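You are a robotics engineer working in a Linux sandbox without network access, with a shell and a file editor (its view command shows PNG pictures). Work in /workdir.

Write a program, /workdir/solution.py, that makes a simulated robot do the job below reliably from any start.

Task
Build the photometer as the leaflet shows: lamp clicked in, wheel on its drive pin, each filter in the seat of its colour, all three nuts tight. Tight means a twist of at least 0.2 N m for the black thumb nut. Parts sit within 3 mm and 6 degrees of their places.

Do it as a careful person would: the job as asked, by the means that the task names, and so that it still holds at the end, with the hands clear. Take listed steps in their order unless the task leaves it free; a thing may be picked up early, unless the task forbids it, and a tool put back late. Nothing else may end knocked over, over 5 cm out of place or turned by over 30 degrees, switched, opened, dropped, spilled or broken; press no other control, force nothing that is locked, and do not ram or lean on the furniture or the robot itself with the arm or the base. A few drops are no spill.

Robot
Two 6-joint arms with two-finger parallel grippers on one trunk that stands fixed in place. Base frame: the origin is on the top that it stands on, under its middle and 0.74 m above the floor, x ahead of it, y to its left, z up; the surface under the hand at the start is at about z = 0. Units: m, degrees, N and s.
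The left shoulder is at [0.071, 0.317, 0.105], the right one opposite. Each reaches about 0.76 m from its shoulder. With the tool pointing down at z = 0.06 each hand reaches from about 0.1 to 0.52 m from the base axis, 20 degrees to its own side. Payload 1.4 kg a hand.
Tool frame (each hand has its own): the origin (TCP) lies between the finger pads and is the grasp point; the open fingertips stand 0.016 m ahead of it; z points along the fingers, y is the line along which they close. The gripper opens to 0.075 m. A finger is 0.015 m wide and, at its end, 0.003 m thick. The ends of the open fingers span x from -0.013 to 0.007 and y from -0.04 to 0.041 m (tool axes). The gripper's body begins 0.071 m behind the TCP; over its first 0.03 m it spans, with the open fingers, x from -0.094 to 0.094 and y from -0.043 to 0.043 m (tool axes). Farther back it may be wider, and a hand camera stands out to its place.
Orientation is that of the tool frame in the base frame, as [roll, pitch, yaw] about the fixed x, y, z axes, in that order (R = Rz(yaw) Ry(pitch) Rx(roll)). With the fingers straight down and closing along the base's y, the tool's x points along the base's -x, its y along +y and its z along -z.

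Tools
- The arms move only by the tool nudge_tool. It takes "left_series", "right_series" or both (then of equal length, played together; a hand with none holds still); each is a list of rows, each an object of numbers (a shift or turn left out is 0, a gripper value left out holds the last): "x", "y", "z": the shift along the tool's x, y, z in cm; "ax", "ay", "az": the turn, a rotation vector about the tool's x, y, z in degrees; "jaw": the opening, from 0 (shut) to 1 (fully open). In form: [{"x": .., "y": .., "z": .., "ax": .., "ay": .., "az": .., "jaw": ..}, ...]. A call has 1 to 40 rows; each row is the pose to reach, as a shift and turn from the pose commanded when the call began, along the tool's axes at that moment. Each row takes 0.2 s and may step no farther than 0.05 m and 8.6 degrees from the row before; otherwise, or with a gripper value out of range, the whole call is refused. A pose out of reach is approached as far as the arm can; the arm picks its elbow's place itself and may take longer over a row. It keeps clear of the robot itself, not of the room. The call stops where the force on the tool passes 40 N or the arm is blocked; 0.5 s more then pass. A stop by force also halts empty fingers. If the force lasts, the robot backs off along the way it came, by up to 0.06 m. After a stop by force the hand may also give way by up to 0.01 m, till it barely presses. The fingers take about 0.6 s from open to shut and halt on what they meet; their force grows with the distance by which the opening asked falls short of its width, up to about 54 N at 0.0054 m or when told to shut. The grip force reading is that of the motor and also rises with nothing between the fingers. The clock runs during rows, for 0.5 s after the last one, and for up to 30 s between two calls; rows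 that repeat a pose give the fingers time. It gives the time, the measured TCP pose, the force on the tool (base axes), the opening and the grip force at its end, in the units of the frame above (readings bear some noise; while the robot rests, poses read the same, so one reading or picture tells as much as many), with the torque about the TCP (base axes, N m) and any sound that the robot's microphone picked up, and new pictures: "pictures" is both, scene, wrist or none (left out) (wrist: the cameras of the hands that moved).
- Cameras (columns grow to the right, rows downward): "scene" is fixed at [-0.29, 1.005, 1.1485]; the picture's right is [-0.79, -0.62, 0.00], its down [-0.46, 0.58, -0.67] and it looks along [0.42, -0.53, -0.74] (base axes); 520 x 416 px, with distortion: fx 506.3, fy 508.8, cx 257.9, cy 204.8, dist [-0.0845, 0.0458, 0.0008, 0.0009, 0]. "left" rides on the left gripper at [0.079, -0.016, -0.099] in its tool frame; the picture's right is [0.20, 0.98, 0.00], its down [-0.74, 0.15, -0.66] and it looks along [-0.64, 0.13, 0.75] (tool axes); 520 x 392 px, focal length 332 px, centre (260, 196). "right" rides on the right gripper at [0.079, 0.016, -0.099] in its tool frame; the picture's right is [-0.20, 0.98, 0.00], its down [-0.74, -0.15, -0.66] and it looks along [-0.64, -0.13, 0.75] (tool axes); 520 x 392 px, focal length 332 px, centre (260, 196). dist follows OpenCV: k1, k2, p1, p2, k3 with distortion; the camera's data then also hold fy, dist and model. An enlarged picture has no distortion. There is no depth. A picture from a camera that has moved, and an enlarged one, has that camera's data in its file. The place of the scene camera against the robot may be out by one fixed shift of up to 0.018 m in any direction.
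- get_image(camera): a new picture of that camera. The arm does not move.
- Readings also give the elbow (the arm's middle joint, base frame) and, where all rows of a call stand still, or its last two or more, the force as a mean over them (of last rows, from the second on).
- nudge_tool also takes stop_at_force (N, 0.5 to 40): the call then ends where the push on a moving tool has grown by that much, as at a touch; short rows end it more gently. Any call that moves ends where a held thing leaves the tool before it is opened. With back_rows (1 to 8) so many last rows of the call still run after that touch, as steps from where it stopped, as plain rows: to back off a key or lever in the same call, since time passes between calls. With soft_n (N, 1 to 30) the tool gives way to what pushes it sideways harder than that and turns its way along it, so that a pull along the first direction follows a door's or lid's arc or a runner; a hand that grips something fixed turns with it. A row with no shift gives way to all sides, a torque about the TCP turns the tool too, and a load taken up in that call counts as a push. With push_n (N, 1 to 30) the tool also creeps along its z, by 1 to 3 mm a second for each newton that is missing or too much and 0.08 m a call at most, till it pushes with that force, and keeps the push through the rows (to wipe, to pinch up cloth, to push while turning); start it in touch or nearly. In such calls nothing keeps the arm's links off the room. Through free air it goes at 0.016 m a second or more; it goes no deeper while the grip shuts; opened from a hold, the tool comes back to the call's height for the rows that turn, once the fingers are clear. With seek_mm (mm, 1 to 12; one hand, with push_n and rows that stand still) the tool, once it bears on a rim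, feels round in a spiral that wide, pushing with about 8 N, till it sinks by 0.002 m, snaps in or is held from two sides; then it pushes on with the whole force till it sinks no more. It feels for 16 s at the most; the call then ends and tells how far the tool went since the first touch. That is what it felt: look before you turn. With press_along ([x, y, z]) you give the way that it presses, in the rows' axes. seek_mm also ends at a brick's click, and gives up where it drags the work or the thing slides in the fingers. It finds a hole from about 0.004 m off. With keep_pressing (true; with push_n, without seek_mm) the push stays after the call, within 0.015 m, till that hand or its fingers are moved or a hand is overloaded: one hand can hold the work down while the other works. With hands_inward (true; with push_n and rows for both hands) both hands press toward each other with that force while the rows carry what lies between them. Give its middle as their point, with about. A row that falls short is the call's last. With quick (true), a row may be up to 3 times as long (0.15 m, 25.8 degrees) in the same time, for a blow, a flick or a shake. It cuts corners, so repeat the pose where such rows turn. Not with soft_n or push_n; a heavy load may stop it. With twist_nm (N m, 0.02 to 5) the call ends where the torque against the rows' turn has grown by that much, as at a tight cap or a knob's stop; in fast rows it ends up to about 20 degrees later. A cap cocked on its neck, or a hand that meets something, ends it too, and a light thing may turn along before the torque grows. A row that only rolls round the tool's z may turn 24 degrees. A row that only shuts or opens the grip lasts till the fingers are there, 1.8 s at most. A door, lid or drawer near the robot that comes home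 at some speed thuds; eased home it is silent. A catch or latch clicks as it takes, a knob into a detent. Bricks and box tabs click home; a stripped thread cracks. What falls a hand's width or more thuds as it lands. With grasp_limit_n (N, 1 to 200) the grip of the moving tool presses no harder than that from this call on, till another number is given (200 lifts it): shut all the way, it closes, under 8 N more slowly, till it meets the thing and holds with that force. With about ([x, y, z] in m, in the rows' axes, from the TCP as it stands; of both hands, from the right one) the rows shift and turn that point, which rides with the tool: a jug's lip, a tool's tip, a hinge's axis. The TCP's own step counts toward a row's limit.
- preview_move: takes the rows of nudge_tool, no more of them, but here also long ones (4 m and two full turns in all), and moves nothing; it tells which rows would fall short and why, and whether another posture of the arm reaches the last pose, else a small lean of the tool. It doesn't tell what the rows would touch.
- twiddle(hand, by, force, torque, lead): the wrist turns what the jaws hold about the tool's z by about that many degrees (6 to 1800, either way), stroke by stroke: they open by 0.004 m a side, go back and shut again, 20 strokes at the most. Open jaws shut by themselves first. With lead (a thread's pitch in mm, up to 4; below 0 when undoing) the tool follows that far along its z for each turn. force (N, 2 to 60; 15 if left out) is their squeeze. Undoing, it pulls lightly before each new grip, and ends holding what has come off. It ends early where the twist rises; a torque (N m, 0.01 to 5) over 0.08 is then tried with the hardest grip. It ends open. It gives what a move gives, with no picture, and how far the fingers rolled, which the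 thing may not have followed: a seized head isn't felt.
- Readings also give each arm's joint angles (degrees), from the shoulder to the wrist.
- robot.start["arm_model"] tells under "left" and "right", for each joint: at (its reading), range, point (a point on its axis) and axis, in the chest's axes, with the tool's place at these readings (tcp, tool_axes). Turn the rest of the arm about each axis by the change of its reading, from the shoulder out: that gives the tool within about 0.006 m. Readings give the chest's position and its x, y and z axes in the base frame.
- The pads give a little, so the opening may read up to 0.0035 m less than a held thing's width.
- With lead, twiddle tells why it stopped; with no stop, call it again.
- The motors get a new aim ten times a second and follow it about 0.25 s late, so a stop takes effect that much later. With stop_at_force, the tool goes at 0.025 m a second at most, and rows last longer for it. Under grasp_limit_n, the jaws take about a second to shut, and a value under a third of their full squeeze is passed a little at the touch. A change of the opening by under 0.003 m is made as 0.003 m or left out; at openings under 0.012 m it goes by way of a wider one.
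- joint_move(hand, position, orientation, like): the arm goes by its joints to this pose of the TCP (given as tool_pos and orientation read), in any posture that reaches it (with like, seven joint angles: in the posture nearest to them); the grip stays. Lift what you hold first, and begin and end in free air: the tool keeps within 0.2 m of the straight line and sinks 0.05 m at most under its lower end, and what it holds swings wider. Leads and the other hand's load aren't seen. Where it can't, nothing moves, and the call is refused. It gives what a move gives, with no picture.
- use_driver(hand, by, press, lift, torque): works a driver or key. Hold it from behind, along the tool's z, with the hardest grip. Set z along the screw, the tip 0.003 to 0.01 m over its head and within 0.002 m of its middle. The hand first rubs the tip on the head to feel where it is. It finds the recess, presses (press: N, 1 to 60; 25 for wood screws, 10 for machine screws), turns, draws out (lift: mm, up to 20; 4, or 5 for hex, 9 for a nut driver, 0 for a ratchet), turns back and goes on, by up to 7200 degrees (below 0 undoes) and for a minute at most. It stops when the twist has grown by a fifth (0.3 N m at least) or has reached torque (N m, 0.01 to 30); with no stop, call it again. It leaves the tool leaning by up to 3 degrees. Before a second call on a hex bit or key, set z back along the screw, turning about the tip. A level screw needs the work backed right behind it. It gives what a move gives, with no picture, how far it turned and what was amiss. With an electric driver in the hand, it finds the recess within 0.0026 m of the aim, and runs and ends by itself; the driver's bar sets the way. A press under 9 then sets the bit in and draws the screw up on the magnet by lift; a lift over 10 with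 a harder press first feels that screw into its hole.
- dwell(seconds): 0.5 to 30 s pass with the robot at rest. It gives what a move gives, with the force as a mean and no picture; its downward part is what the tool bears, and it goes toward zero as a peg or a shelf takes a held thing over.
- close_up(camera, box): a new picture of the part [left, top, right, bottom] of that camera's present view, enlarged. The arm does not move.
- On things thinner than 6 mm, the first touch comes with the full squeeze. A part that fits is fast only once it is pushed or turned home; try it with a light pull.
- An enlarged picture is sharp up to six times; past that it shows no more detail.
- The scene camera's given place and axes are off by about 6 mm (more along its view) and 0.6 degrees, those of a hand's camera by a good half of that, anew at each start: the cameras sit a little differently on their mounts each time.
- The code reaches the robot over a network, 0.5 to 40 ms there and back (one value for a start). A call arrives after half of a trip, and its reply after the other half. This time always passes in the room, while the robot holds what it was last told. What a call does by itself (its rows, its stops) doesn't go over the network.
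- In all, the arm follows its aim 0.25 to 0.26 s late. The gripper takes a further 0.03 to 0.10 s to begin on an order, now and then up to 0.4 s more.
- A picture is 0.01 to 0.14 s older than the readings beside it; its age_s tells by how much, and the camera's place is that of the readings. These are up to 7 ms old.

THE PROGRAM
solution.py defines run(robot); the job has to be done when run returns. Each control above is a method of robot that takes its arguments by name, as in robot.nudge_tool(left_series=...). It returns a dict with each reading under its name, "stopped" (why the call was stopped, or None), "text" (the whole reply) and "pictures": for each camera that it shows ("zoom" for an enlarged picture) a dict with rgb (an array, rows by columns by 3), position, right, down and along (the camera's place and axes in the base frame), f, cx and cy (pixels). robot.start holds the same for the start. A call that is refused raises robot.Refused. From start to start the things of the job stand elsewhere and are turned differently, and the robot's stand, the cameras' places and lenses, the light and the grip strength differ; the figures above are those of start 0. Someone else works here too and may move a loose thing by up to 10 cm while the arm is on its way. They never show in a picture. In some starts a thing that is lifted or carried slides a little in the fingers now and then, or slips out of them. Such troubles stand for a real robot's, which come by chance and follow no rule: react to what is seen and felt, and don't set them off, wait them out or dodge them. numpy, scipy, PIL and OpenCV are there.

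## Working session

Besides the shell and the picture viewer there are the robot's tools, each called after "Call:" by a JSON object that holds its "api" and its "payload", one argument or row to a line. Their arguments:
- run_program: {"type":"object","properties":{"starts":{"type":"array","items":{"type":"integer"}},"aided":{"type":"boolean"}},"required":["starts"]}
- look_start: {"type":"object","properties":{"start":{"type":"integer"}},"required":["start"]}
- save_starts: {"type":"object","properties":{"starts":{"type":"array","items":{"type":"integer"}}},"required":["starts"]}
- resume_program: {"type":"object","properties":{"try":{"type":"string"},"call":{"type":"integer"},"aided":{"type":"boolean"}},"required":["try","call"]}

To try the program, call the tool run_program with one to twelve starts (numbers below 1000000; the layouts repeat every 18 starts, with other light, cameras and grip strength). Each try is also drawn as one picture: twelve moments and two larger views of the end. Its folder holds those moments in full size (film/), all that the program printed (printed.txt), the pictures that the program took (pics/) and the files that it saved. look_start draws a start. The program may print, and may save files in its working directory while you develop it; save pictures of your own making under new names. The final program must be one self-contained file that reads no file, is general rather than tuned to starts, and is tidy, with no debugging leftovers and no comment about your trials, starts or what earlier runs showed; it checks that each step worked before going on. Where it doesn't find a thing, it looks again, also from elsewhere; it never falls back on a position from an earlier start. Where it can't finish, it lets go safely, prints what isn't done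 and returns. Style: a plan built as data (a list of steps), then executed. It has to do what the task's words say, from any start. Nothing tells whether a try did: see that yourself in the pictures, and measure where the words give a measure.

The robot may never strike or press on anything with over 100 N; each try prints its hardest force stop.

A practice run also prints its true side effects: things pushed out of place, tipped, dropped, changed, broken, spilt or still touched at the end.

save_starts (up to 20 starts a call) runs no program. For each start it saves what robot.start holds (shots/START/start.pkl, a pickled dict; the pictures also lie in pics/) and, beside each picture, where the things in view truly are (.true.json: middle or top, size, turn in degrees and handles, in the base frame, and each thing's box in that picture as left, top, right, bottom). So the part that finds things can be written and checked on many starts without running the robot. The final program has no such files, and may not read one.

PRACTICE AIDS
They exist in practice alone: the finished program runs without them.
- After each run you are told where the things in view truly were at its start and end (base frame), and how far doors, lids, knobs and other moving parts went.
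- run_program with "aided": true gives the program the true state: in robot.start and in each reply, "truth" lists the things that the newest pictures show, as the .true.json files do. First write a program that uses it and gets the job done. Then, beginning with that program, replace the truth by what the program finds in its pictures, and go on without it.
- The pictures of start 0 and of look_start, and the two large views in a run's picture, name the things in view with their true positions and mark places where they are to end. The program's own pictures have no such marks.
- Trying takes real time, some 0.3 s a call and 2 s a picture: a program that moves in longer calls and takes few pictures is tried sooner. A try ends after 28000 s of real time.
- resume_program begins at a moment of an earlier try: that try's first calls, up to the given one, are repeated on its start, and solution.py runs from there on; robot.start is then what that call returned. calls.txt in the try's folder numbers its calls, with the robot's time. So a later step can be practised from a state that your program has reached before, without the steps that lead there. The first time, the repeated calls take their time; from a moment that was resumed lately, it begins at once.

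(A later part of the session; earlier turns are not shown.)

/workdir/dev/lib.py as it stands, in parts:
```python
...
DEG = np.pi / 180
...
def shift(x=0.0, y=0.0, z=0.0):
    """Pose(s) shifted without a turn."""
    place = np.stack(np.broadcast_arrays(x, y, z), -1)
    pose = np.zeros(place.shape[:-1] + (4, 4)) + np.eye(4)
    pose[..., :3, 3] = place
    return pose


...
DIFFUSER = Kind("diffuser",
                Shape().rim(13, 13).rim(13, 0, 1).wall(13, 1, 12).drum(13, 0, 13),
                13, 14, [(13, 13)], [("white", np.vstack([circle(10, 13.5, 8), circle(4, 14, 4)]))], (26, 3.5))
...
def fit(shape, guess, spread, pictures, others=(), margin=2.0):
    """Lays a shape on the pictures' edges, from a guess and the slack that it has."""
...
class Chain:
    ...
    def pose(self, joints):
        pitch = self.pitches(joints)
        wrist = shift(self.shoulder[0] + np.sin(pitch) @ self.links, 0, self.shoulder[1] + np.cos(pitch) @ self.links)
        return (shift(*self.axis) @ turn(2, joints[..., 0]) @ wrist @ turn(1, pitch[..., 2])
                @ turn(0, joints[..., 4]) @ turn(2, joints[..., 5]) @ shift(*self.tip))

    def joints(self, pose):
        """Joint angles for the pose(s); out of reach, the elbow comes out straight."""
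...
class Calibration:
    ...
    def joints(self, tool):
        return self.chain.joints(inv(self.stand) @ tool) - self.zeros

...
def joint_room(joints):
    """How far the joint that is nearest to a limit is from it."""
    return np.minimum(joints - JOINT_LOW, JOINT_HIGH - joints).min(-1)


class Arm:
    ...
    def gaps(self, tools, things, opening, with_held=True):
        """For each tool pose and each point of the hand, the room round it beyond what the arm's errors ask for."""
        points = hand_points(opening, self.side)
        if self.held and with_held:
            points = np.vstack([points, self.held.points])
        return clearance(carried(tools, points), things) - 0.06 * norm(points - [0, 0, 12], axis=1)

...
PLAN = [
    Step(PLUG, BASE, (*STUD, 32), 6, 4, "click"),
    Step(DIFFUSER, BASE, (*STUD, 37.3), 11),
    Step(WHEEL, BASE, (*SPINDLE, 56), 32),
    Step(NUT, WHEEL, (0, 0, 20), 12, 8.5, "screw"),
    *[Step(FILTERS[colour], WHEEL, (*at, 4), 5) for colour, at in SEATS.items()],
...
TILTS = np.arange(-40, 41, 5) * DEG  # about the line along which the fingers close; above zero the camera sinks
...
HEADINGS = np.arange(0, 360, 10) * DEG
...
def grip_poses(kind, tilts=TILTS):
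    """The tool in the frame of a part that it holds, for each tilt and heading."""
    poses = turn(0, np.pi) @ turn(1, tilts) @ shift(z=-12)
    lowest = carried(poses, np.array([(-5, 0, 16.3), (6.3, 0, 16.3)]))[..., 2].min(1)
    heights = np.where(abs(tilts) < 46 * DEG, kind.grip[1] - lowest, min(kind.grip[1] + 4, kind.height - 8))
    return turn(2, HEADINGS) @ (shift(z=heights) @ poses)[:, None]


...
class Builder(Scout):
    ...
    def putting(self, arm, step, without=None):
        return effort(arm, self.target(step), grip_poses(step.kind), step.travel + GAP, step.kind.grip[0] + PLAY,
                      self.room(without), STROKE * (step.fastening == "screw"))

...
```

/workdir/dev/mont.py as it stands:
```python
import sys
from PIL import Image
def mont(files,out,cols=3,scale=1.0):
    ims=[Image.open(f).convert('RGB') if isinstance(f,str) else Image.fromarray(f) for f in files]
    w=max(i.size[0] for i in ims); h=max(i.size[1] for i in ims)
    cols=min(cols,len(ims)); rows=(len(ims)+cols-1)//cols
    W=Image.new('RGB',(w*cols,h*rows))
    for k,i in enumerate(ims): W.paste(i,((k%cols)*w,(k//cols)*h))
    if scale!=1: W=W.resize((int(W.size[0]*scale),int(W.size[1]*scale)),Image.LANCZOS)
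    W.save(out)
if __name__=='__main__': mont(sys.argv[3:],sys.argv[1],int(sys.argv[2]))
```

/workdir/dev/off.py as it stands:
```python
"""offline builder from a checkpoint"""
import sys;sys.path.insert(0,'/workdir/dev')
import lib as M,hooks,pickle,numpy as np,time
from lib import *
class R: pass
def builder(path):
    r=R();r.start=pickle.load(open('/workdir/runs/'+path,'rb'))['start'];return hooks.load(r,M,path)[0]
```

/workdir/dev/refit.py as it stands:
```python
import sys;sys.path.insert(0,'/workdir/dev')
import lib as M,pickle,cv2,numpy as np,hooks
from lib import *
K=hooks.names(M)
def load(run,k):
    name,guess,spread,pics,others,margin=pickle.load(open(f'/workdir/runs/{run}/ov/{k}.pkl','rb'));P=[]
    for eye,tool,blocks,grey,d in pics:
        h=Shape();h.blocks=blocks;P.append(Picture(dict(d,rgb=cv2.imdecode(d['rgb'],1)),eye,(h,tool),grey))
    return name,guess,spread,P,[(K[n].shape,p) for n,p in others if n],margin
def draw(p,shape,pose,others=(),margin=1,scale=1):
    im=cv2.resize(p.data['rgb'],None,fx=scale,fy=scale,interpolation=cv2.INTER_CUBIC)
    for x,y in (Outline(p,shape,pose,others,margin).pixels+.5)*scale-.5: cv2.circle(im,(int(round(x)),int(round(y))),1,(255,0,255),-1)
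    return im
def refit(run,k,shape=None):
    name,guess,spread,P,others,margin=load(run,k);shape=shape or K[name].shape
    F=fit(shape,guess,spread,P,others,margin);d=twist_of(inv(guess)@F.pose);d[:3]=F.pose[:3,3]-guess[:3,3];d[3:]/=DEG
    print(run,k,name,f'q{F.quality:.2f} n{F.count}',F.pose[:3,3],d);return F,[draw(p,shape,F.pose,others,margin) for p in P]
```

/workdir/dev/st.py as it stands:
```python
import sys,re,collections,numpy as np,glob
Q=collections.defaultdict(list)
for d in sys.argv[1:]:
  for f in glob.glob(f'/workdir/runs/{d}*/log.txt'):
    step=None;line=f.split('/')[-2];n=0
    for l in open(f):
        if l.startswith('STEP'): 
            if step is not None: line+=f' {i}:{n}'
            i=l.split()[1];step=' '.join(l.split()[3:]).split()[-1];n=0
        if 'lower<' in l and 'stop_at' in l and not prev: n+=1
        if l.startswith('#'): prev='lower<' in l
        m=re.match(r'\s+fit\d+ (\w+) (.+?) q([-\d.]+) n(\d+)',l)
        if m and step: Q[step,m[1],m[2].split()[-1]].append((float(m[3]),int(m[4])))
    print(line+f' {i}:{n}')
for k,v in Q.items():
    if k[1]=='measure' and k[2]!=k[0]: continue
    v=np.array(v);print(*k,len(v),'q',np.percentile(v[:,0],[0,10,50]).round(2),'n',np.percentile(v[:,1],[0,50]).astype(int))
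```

```bash
cd /workdir; for s in 22 27; do echo == $s; awk '/STEP 18 0/,0' runs/024_start$s/log.txt | sed -n '/convey/,$p' | cut -c1-135 | grep -v "run<move" | head -42; done; cd dev; python3 st.py 024
```

```text
== 22
#922 1372s l run<convey 34 p[330.1 -16.8 214.1] F[ 3.4 -4.1  2.8] T[0.04, -0.01, 0.05] o44.9 
  fit324 line_up hood q0.80 n213 at[330.2 -18.9 155.9] d[-0.5  0.4  0.4  1.2 -0.3  0.2]
  fit325 see_guide bridge q0.76 n76 at[332.7 -19.8  79.9] d[ 1.1  0.  -0.1  0.2 -0.1 -0.2]
  fit326 line_up hood q0.79 n213 at[332.7 -20.4 148.9] d[ 0. -0. -0.  0. -0.  0.]
  fit327 see_guide bridge q0.74 n89 at[332.1 -19.5  79.8] d[ 0.4  0.3 -0.2  0.2 -0.2 -0.3]
#934 1382s l lower<insert 16 p[334.2 -18.  165.1] F[-3.2  4.1 -4.1] T[-0.04, -0.04, 0.0] o44.9 {'stop_at_force': 16} stopped in row 14 
  fit328 line_up hood q0.86 n214 at[330.4 -17.9 104.4] d[-0.1  0.1  0.3  0.3  0.1 -0. ]
  fit329 see_guide bridge q0.89 n60 at[332.3 -20.4  79.2] d[ 0.7 -0.6 -0.8 -0.  -0.1 -0.4]
  fit330 line_up hood q0.80 n213 at[331.6 -20.  154.5] d[ 0.1 -0.1 -0.3 -0.3 -0.  -0. ]
  fit331 see_guide bridge q0.72 n76 at[330.8 -19.7  80. ] d[-0.9  0.   0.   0.1 -0.  -0.5]
  fit332 line_up hood q0.79 n213 at[331.6 -19.6 148.8] d[ 0. -0. -0.  0. -0.  0.]
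  fit333 see_guide bridge q0.67 n96 at[331.4 -20.1  81. ] d[-0.3 -0.3  1.   0.1 -0.1 -0.4]
#948 1394s l lower<insert 16 p[333.6 -18.6 164.3] F[-2.9  5.1 -3.5] T[-0.04, -0.04, -0.01] o44.9 {'stop_at_force': 16} stopped in row 1
  fit334 line_up hood q0.85 n214 at[330.1 -19.2 103.6] d[-0.1  0.1  0.3  0.2  0.   0. ]
  fit335 see_guide bridge q0.91 n58 at[332.1 -20.6  79.2] d[ 0.4 -0.8 -0.8 -0.  -0.  -0.4]
  fit336 line_up hood q0.79 n213 at[331.1 -20.7 154.5] d[ 0.1 -0.1 -0.3 -0.3 -0.1  0. ]
  fit337 see_guide bridge q0.73 n77 at[331.2 -20.2  79.6] d[-0.4 -0.4 -0.4  0.1 -0.  -0.4]
  fit338 line_up hood q0.78 n213 at[330.8 -19.1 149. ] d[ 0.  0. -0. -0.  0. -0.]
  fit339 see_guide bridge q0.71 n101 at[331.8 -19.9  81. ] d[ 0.2 -0.1  1.  -0.  -0.1 -0.6]
#960 1405s l lower<insert 16 p[336.5 -20.6 149.8] F[ 2.4 -3.6  4.9] T[0.05, 0.06, 0.04] o44.9 {'stop_at_force': 16}
  fit340 line_up hood q0.87 n216 at[332.7 -20.2  89.1] d[-0.1  0.   0.4  0.4  0.1 -0. ]
  fit341 see_guide bridge q0.85 n61 at[333.1 -20.3  79.7] d[ 1.4 -0.5 -0.3 -0.  -0.1 -0.4]
#963 1406s l let_go<attempt 1 p[336.9 -20.6 150. ] F[-3.1  3.3 -4.2] T[-0.03, -0.02, 0.0] o44.9 
#964 1407s l set_fingers<let_go 1 p[337.6 -21.4 151.8] F[-3.   4.3 -1.9] T[0.03, 0.06, -0.02] o53.7 
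#966 1409s l set_fingers<check 1 p[339.7 -23.8 181.6] F[-4.6  4.9 -3.4] T[-0.06, 0.01, -0.02] o53.7 
  fit342 see_guide bridge q0.88 n40 at[331.9 -19.8  80.1] d[ 0.2 -0.   0.1 -0.  -0.  -0.3]
  fit343 check hood q0.91 n202 at[332.9 -20.3  88.3] d[ 1.  -0.5  0.2  0.4  0.2  0. ]
#969 1416s l run<travel 29 p[291.6 507.  325.2] F[1.5 1.6 4.3] T[0.0, -0.04, -0.07] o53.7 
== 27
#857 1344s l run<convey 34 p[ 330.7 -126.4  218.1] F[ 0.5 -2.  -0.5] T[0.02, 0.01, 0.05] o44.8 
  fit297 line_up hood q0.88 n214 at[ 342.7 -111.   157.4] d[ 0.8 -1.1 -0.1  1.6 -0.2  0.1]
  fit298 see_guide bridge q0.83 n17 at[ 342.5 -110.1   80.1] d[ 1.1 -1.8  0.1  0.   0.1 -1.1]
!! 18 1 Trouble('the bridge is not seen') see_guide<line_up<hover<insert<attempt
== checkpoint 18_2 call 860 t=1345 wall=2290
STEP 18 2 hood
#861 1368s l run<convey 18 p[178.5 -27.8  79.2] F[ 0.1 -0.2  2.7] T[0.09, 0.0, 0.06] o44.8 
#863 1370s l lower<set_down 3 p[173.5 -30.7  67.1] F[-0.3  3.3  6.5] T[0.13, -0.09, 0.01] o44.8 {'stop_at_force': 16}
#864 1371s l let_go<set_down 1 p[174.  -31.1  67.3] F[0.9 1.1 4.3] T[0.18, -0.05, 0.01] o44.8 
#865 1372s l set_fingers<let_go 1 p[173.1 -31.7  66.8] F[-0.9  1.2  1.7] T[0.07, -0.02, 0.02] o53.8 
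#867 1382s l run<travel 35 p[288.8 506.8 322.7] F[-0.2 -0.9 -2.5] T[0.05, -0.09, -0.06] o53.8 
#868 1390s r run<travel 40 p[201.2 -70.1 250.1] F[0.2 1.  2.5] T[0.0, 0.05, 0.0] o74.5 
#869 1392s r run<travel 4 p[175.7 -50.3 250.1] F[ 1.  -2.5 -2.5] T[-0.07, 0.07, -0.02] o74.5 
#872 1399s r run<travel 27 p[204.8 -56.7 147.6] F[-0.3 -0.1  1.4] T[-0.06, -0.03, 0.03] o74.5 
#875 1404s r run<travel 11 p[187.1 -27.9 102.5] F[-0.3 -0.8  0.6] T[-0.01, 0.05, -0.03] o61.6 
  fit299 measure hood q0.91 n213 at[181.7  -9.1   0.1] d[ 1.1  0.3 -0.6  0.4 -0.1  0. ]
  fit300 measure hood q0.91 n214 at[181.5  -9.2   0.3] d[-0.2 -0.1  0.2  0.4 -0.   0. ]
  fit301 measure hood q0.92 n237 at[182.1  -9.7   0.1] d[ 0.5 -0.4 -0.2  0.3  0.   0. ]
#884 1412s r set_fingers<take 1 p[190.  -29.2  57.6] F[-1.1  1.4  3.4] T[-0.07, 0.12, -0.04] o44.8 {'grasp_limit_n': 40}
#885 1416s r run<convey 20 p[ 339.6 -128.7  208.5] F[3.8 2.4 3.5] T[-0.03, 0.05, -0.07] o44.8 
  fit302 line_up hood q0.86 n216 at[ 341.3 -108.9  155.7] d[-0.2  0.   0.   0.4  0.  -0.1]
  fit303 see_guide bridge q0.78 n112 at[ 341.1 -107.4   80.3] d[-0.3  0.9  0.3  0.   0.6  0.1]
  fit304 line_up hood q0.85 n216 at[ 340.1 -106.5  149.2] d[ 0. -0. -0. -0. -0.  0.]
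  fit305 see_guide bridge q0.74 n114 at[ 340.8 -106.6   79.9] d[-0.6  1.7 -0.1  0.2  0.5  0.1]
#896 1426s r lower<insert 16 p[ 335.2 -127.7  158.2] F[-3.5 -2.3 -2.3] T[-0.01, -0.08, -0.02] o44.8 {'stop_at_force': 16} stopped in ro
  fit306 line_up hood q0.86 n215 at[ 339.4 -107.7  103.9] d[ 0.  -0.3  0.4 -0.1 -0.4  0.1]
  fit307 see_guide bridge q0.95 n48 at[ 341.5 -107.2   79.9] d[ 0.1  1.1 -0.1 -0.  -0.  -0.2]
  fit308 line_up hood q0.85 n215 at[ 342.4 -107.4  154.9] d[ 0.1 -0.  -0.1 -0.1  0.   0. ]
  fit309 see_guide bridge q0.75 n104 at[ 341.3 -108.6   80.3] d[-0.1 -0.2  0.3 -0.1 -0.1 -0.1]
  fit310 line_up hood q0.85 n215 at[ 341.2 -109.   149.7] d[ 0.   0.1 -0.1 -0.   0.1 -0. ]
  fit311 see_guide bridge q0.81 n130 at[ 341.2 -107.9   80.5] d[-0.2  0.5  0.5 -0.1  0.4  0.3]
#909 1437s r lower<insert 16 p[ 337.3 -127.3  143.2] F[4.1 2.5 2.9] T[-0.06, 0.0, -0.07] o44.8 {'stop_at_force': 16}
  fit312 line_up hood q0.89 n200 at[ 340.5 -107.5   88.6] d[-0.1 -0.   0.3  0.2 -0.2 -0. ]
  fit313 see_guide bridge q0.98 n45 at[ 341.3 -107.2   79.8] d[-0.   1.1 -0.2 -0.  -0.  -0.2]
#912 1438s r let_go<attempt 1 p[ 336.9 -127.1  143.9] F[4.7 1.9 2.1] T[-0.02, 0.11, -0.05] o44.8 
#913 1440s r set_fingers<let_go 1 p[ 337.1 -127.3  144.1] F[ 0.1  1.1 -0.2] T[-0.03, 0.03, -0.04] o53.8 
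#915 1442s r set_fingers<check 1 p[ 340.5 -125.5  172.6] F[-3.6 -2.5 -2.3] T[0.01, -0.04, -0.06] o53.8 
  fit314 see_guide bridge q0.97 n28 at[ 341.5 -107.3   79.8] d[ 0.1  1.  -0.2  0.  -0.  -0.2]
  fit315 check hood q0.91 n206 at[ 340.9 -107.3   88. ] d[-0.6  0.   0.2  0.3 -0.2  0. ]
#918 1448s r run<travel 26 p[ 289.9 -508.9  322.8] F[ 1.1 -0.9 -0.5] T[-0.1, -0.01, 0.04] o53.8 
024_start24 0:1 1:0 1:0 1:0 1:0 1:0 1:0 1:0 1:0 1:0 1:0 1:0 1:0
024_start22 0:1 1:1 2:1 3:1 4:1 5:1 6:1 7:1 8:1 9:1 10:1 11:1 12:3 13:1 14:1 14:3 15:2 16:2 17:2 18:0 18:3
024_start27 0:1 1:1 2:1 3:1 4:1 5:1 6:1 7:1 8:1 9:1 10:0 10:1 11:1 12:1 13:1 14:2 15:1 16:1 17:1 18:0 18:0 18:3
024_start31 0:1 1:2 2:0 2:0 2:0 2:2 3:2 4:1 5:1 6:1 7:1 8:1 9:1 10:1 11:1 12:1 13:1 14:4 14:3 14:1 14:4 15:2 16:1 17:0 17:4 18:1 18:2 18:1 18:1 18:1 18:1 18:2 18:2 18:2 18:2 18:2 18:3
plug measure plug 12 q [0.91 0.91 0.94] n [103 103]
plug line_up plug 12 q [0.91 0.91 0.94] n [65 65]
plug see_guide base 16 q [0.79 0.8  0.84] n [291 328]
plug check plug 4 q [0.9  0.91 0.94] n [86 95]
diffuser measure diffuser 9 q [0.86 0.86 0.94] n [100 102]
diffuser line_up diffuser 12 q [0.85 0.87 0.92] n [50 67]
diffuser see_guide base 15 q [0.79 0.8  0.85] n [250 315]
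diffuser check diffuser 3 q [0.81 0.82 0.88] n [ 92 100]
wheel measure wheel 15 q [0.84 0.86 0.92] n [464 877]
wheel line_up wheel 9 q [0.82 0.83 0.88] n [859 893]
wheel see_guide base 12 q [0.73 0.78 0.86] n [ 90 175]
wheel check wheel 3 q [0.84 0.85 0.9 ] n [897 909]
nut measure nut 30 q [0.77 0.82 0.88] n [114 117]
nut line_up nut 86 q [0.71 0.74 0.84] n [ 99 101]
nut see_guide wheel 32 q [0.83 0.85 0.9 ] n [824 907]
nut check nut 9 q [0.75 0.77 0.82] n [118 118]
filter measure filter 111 q [0.07 0.87 0.94] n [100 120]
filter line_up filter 72 q [0.75 0.8  0.86] n [62 80]
filter see_guide wheel 96 q [0.75 0.8  0.87] n [321 604]
filter check filter 24 q [0.9  0.92 0.94] n [94 96]
spacer measure spacer 19 q [0.7  0.73 0.8 ] n [123 127]
spacer line_up spacer 24 q [0.67 0.7  0.82] n [42 82]
spacer see_guide base 30 q [0.81 0.83 0.9 ] n [124 219]
spacer check spacer 6 q [0.8  0.8  0.85] n [ 92 107]
bridge measure bridge 21 q [0.82 0.86 0.92] n [225 285]
bridge line_up bridge 43 q [0.75 0.77 0.84] n [175 224]
bridge see_guide base 46 q [0.77 0.88 0.96] n [  9 205]
bridge check bridge 3 q [0.79 0.79 0.81] n [216 264]
nut see_guide base 63 q [0.85 0.89 0.97] n [25 66]
vial measure vial 12 q [0.62 0.64 0.78] n [122 147]
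vial line_up vial 18 q [0.56 0.68 0.72] n [ 68 112]
vial see_guide bridge 21 q [0.81 0.82 0.87] n [110 233]
vial check vial 3 q [0.78 0.79 0.84] n [104 104]
hood measure hood 43 q [0.82 0.91 0.95] n [192 213]
hood line_up hood 46 q [0.78 0.8  0.92] n [190 214]
hood see_guide bridge 48 q [0.   0.   0.85] n [ 0 76]
hood check hood 2 q [0.91 0.91 0.91] n [202 204]
```

```bash
cd /workdir/dev; grep -h "bridge" ../runs/024_start2{2,7}/log.txt | grep "fit" | cut -c1-110 | head -30; python3 -c "
from refit import *
from mont import mont
ims=[]
for run,k in(('024_start31',239),('024_start31',241),('024_start22',226),('024_start27',226)):
    name,guess,spread,P,others,margin=load(run,k);F=fit(K[name].shape,guess,spread,P,others,margin)
    ims.append(draw(P[0],K[name].shape,F.pose,others,margin,1.4))
mont(ims,'../v/a.png',2)"
```

```text
  fit223 measure bridge q0.93 n283 at[ 587.9 -282.8    4. ] d[-0.5 -1.4  3.6 -0.1  0.4  0.4]
  fit224 measure bridge q0.92 n285 at[ 587.9 -282.8    4.1] d[ 0.  -0.   0.  -0.1  0.4  0. ]
  fit225 measure bridge q0.82 n300 at[ 587.8 -282.5    3.4] d[-0.2  0.3 -0.6 -0.2  0.4  0.1]
  fit226 line_up bridge q0.91 n275 at[330.6 -17.6 116.8] d[-1.1  2.7  4.5 -1.   1.3  0.3]
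  fit228 line_up bridge q0.90 n276 at[331.7 -17.7 105.3] d[ 0.  0. -0.  0.  0.  0.]
  fit230 line_up bridge q0.86 n274 at[329.  -21.1  99.7] d[-0.3  0.3  0.2 -0.9  0.9  0. ]
  fit232 measure bridge q0.87 n302 at[ 209.5 -518.1    2.3] d[-0.9  2.7 -0.2 -0.   0.2  0. ]
  fit233 measure bridge q0.86 n302 at[ 209.6 -518.1    2.5] d[ 0.   0.1  0.2 -0.1  0.4  0. ]
  fit234 measure bridge q0.86 n296 at[ 210.1 -518.6    2. ] d[ 0.6 -0.5 -0.5 -0.3  0.4  0.1]
  fit235 line_up bridge q0.78 n270 at[331.  -20.4 113.5] d[-0.1  0.2  0.4 -0.2  0.5 -0.1]
  fit237 line_up bridge q0.79 n271 at[330.2 -20.8 105.5] d[ 0.   0.1  0.  -0.  -0.1  0. ]
  fit239 line_up bridge q0.76 n245 at[328.1 -20.9  84.5] d[-0.  -0.1 -0.   0.   0.1 -0.1]
  fit241 line_up bridge q0.77 n270 at[334.5 -18.9 109.4] d[0.  0.  0.1 0.  0.1 0. ]
  fit243 line_up bridge q0.79 n271 at[327.8 -22.5 105.5] d[-0.   0.  -0.   0.  -0.1 -0. ]
  fit245 line_up bridge q0.76 n243 at[329.8 -20.2  79.6] d[ 0.  -0.1 -0.1 -0.   0.  -0.1]
  fit248 check bridge q0.79 n264 at[330.2 -20.9  79.9] d[ 0.4  0.2  0.3  0.2  0.1 -0.3]
  fit307 see_guide bridge q0.84 n277 at[331.6 -20.2  80.2] d[-0.  -0.4  0.2  0.1 -0.   0. ]
  fit309 see_guide bridge q0.82 n280 at[330.6 -19.5  79.9] d[-1.1  0.3 -0.1  0.   0.   0.2]
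  fit311 see_guide bridge q0.82 n202 at[330.4 -19.1  79.8] d[-1.3  0.7 -0.2  0.   0.1  0.2]
  fit313 see_guide bridge q0.84 n293 at[331.3 -20.6  80.2] d[-0.4 -0.8  0.2  0.1  0.1  0. ]
  fit315 see_guide bridge q0.81 n273 at[331.2 -20.3  80.2] d[-0.5 -0.5  0.2  0.1 -0.   0. ]
  fit317 see_guide bridge q0.88 n279 at[331.6 -20.3  80.3] d[-0.1 -0.5  0.3  0.  -0.1 -0.1]
  fit318 see_guide bridge q0.84 n276 at[331.5 -20.3  79.8] d[-0.2 -0.5 -0.2  0.  -0.  -0.1]
  fit325 see_guide bridge q0.76 n76 at[332.7 -19.8  79.9] d[ 1.1  0.  -0.1  0.2 -0.1 -0.2]
  fit327 see_guide bridge q0.74 n89 at[332.1 -19.5  79.8] d[ 0.4  0.3 -0.2  0.2 -0.2 -0.3]
  fit329 see_guide bridge q0.89 n60 at[332.3 -20.4  79.2] d[ 0.7 -0.6 -0.8 -0.  -0.1 -0.4]
  fit331 see_guide bridge q0.72 n76 at[330.8 -19.7  80. ] d[-0.9  0.   0.   0.1 -0.  -0.5]
  fit333 see_guide bridge q0.67 n96 at[331.4 -20.1  81. ] d[-0.3 -0.3  1.   0.1 -0.1 -0.4]
  fit335 see_guide bridge q0.91 n58 at[332.1 -20.6  79.2] d[ 0.4 -0.8 -0.8 -0.  -0.  -0.4]
  fit337 see_guide bridge q0.73 n77 at[331.2 -20.2  79.6] d[-0.4 -0.4 -0.4  0.1 -0.  -0.4]
```

View /workdir/v/a.png

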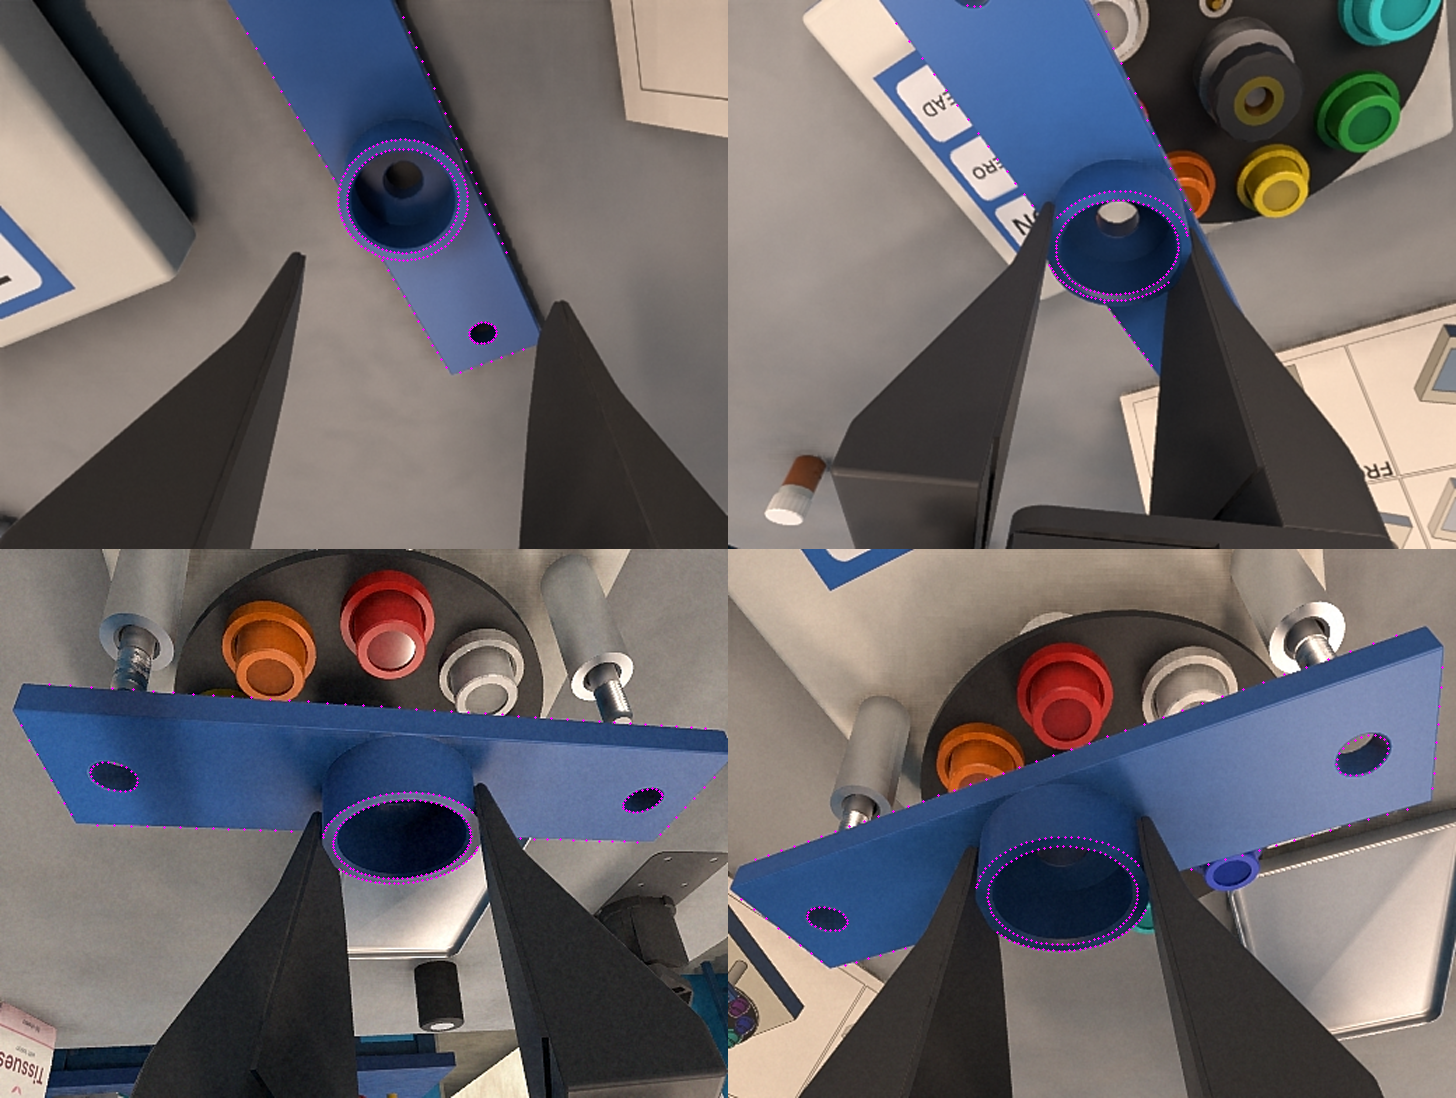

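```bash
cd /workdir/dev; ls ../runs/024_start24/ck | head -4; cat > x1.py <<'E'
from off import *
b=builder('024_start24/ck/1_0.pkl');step=PLAN[1]
th=[t for t in b.loose if t.kind is DIFFUSER][0];print(th.place,b.built[0].place)
for t in b.room():
    if norm(t.place-th.place)<200: print(t.kind.name,t.place)
for arm in b.arms:
    grips=grip_poses(DIFFUSER);tools=np.stack([shift(z=z)@th.pose@grips for z in(0,12,25)],-3)
    room=joint_room(arm.calibration.joints(tools)).min(-1)/DEG
    for op in(42,36,32):
        g=np.array([arm.gaps(tools[i],b.room(th),op,False).min((1,2)) for i in range(len(tools))]);g[room<1.5]=-99
        i=np.unravel_index(g.argmax(),g.shape);print(arm.side,op,g.max(),TILTS[i[0]]/DEG,HEADINGS[i[1]]/DEG)
    print('put',b.putting(arm,step).min())
E
OMP_NUM_THREADS=1 python3 x1.py; grep -h "measure diff\|!!" ../runs/024_start24/log.txt | head -5; grep "see_guide wheel" ../runs/024_start22/log.txt | awk 'NR%4==0' | cut -c1-120
```

```text
0_0.pkl
1_0.pkl
1_1.pkl
1_10.pkl
[276.8 -51.4  -1.7] [275.4 254.3   0. ]
diffuser [276.8 -51.4  -1.7]
thumb nut [206.7 -70.9  -1.1]
spacer [ 230.3 -141.    -0.9]
spacer [253.4 -96.2  -0.2]
thumb nut [ 184.6 -117.2   -0.4]
thumb nut [230.4 -25.9   0.5]
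left 42 0.3441051874868679 5.0 59.99999999999999
left 36 0.5164949290108842 5.0 59.99999999999999
left 32 0.63015644023349 5.0 0.0
put 1.9376155045772188
right 42 0.3441051874868679 5.0 140.0
right 36 0.5164949290108842 5.0 130.0
right 32 0.63015644023349 5.0 130.0
put 1.9738825028296327
!! 1 0 Trouble('neither hand can get at the diffuser') choose<attempt
!! 1 1 Trouble('neither hand can get at the diffuser') choose<attempt
!! 1 2 Trouble('neither hand can get at the diffuser') choose<attempt
!! 1 3 Trouble('neither hand can get at the diffuser') choose<attempt
!! 1 4 Trouble('neither hand can get at the diffuser') choose<attempt
  fit77 see_guide wheel q0.85 n906 at[329.5  29.4  57.1] d[-1.5  0.9  1.1  0.2  0.2  0.2]
  fit85 see_guide wheel q0.83 n929 at[330.9  27.4  56.8] d[-0.2 -1.   0.8  0.2  0.1  0. ]
  fit99 see_guide wheel q0.86 n603 at[329.7  29.3  56.8] d[-1.4  0.8  0.8  0.1  0.   0.2]
  fit113 see_guide wheel q0.85 n729 at[329.9  29.6  56.6] d[-1.1  1.1  0.6  0.2 -0.1  0.2]
  fit126 see_guide wheel q0.87 n635 at[330.6  30.3  56.8] d[-0.4  1.8  0.8 -0.3  0.2  0.8]
  fit138 see_guide wheel q0.90 n590 at[330.3  29.4  56.1] d[-0.8  0.9  0.1 -0.   0.1  0.5]
  fit150 see_guide wheel q0.80 n624 at[332.3  30.9  55.8] d[ 1.2  2.4 -0.2  0.2  0.2  0. ]
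  fit162 see_guide wheel q0.80 n530 at[331.8  29.   55.7] d[ 0.7  0.5 -0.3 -0.1  0.1 -2.3]
  fit174 see_guide wheel q0.78 n460 at[331.3  28.3  56. ] d[ 0.3 -0.2 -0.  -0.  -0.2 -2.3]
  fit185 see_guide wheel q0.75 n321 at[332.5  30.2  56. ] d[ 1.5  1.7  0.   0.4  0.6 -2.2]
```

Call:
{"api": "look_start", "payload": {
  "start": 24
}}

```text
time_s: 0.0
left_tool_pos: [0.3991, 0.2961, 0.1176]
left_orientation: [-179.4, 0.4, -179.6]
left_wrist_force: [-1.4, 0.0, -0.2]
left_ft_torque: [-0.03, -0.02, 0.06]
left_opening: 0.075
left_grasp_force: 0.0
left_joint angles: [0.3, 24.5, 0.0, 76.2, 78.8, 89.4, 0.7]
left_elbow: [0.19, 0.299, 0.345]
right_tool_pos: [0.3999, -0.2967, 0.1306]
right_orientation: [179.5, 0.5, 179.6]
right_wrist_force: [0.5, -0.6, 0.2]
right_ft_torque: [0.07, -0.01, 0.0]
right_opening: 0.075
right_grasp_force: 0.0
right_joint angles: [0.2, 24.9, 0.0, 72.8, 81.9, 89.5, 0.7]
right_elbow: [0.1911, -0.299, 0.345]
chest position: [0.0001, -0.0, 0.105]
chest axes: [[1.0, 0.0, 0.0], [0.0, 1.0, 0.0], [0.0, 0.0, 1.0]]
pictures: runs/026_start24/pics/000_scene.png, runs/026_start24/pics/000_right.png, runs/026_start24/pics/000_left.png
```

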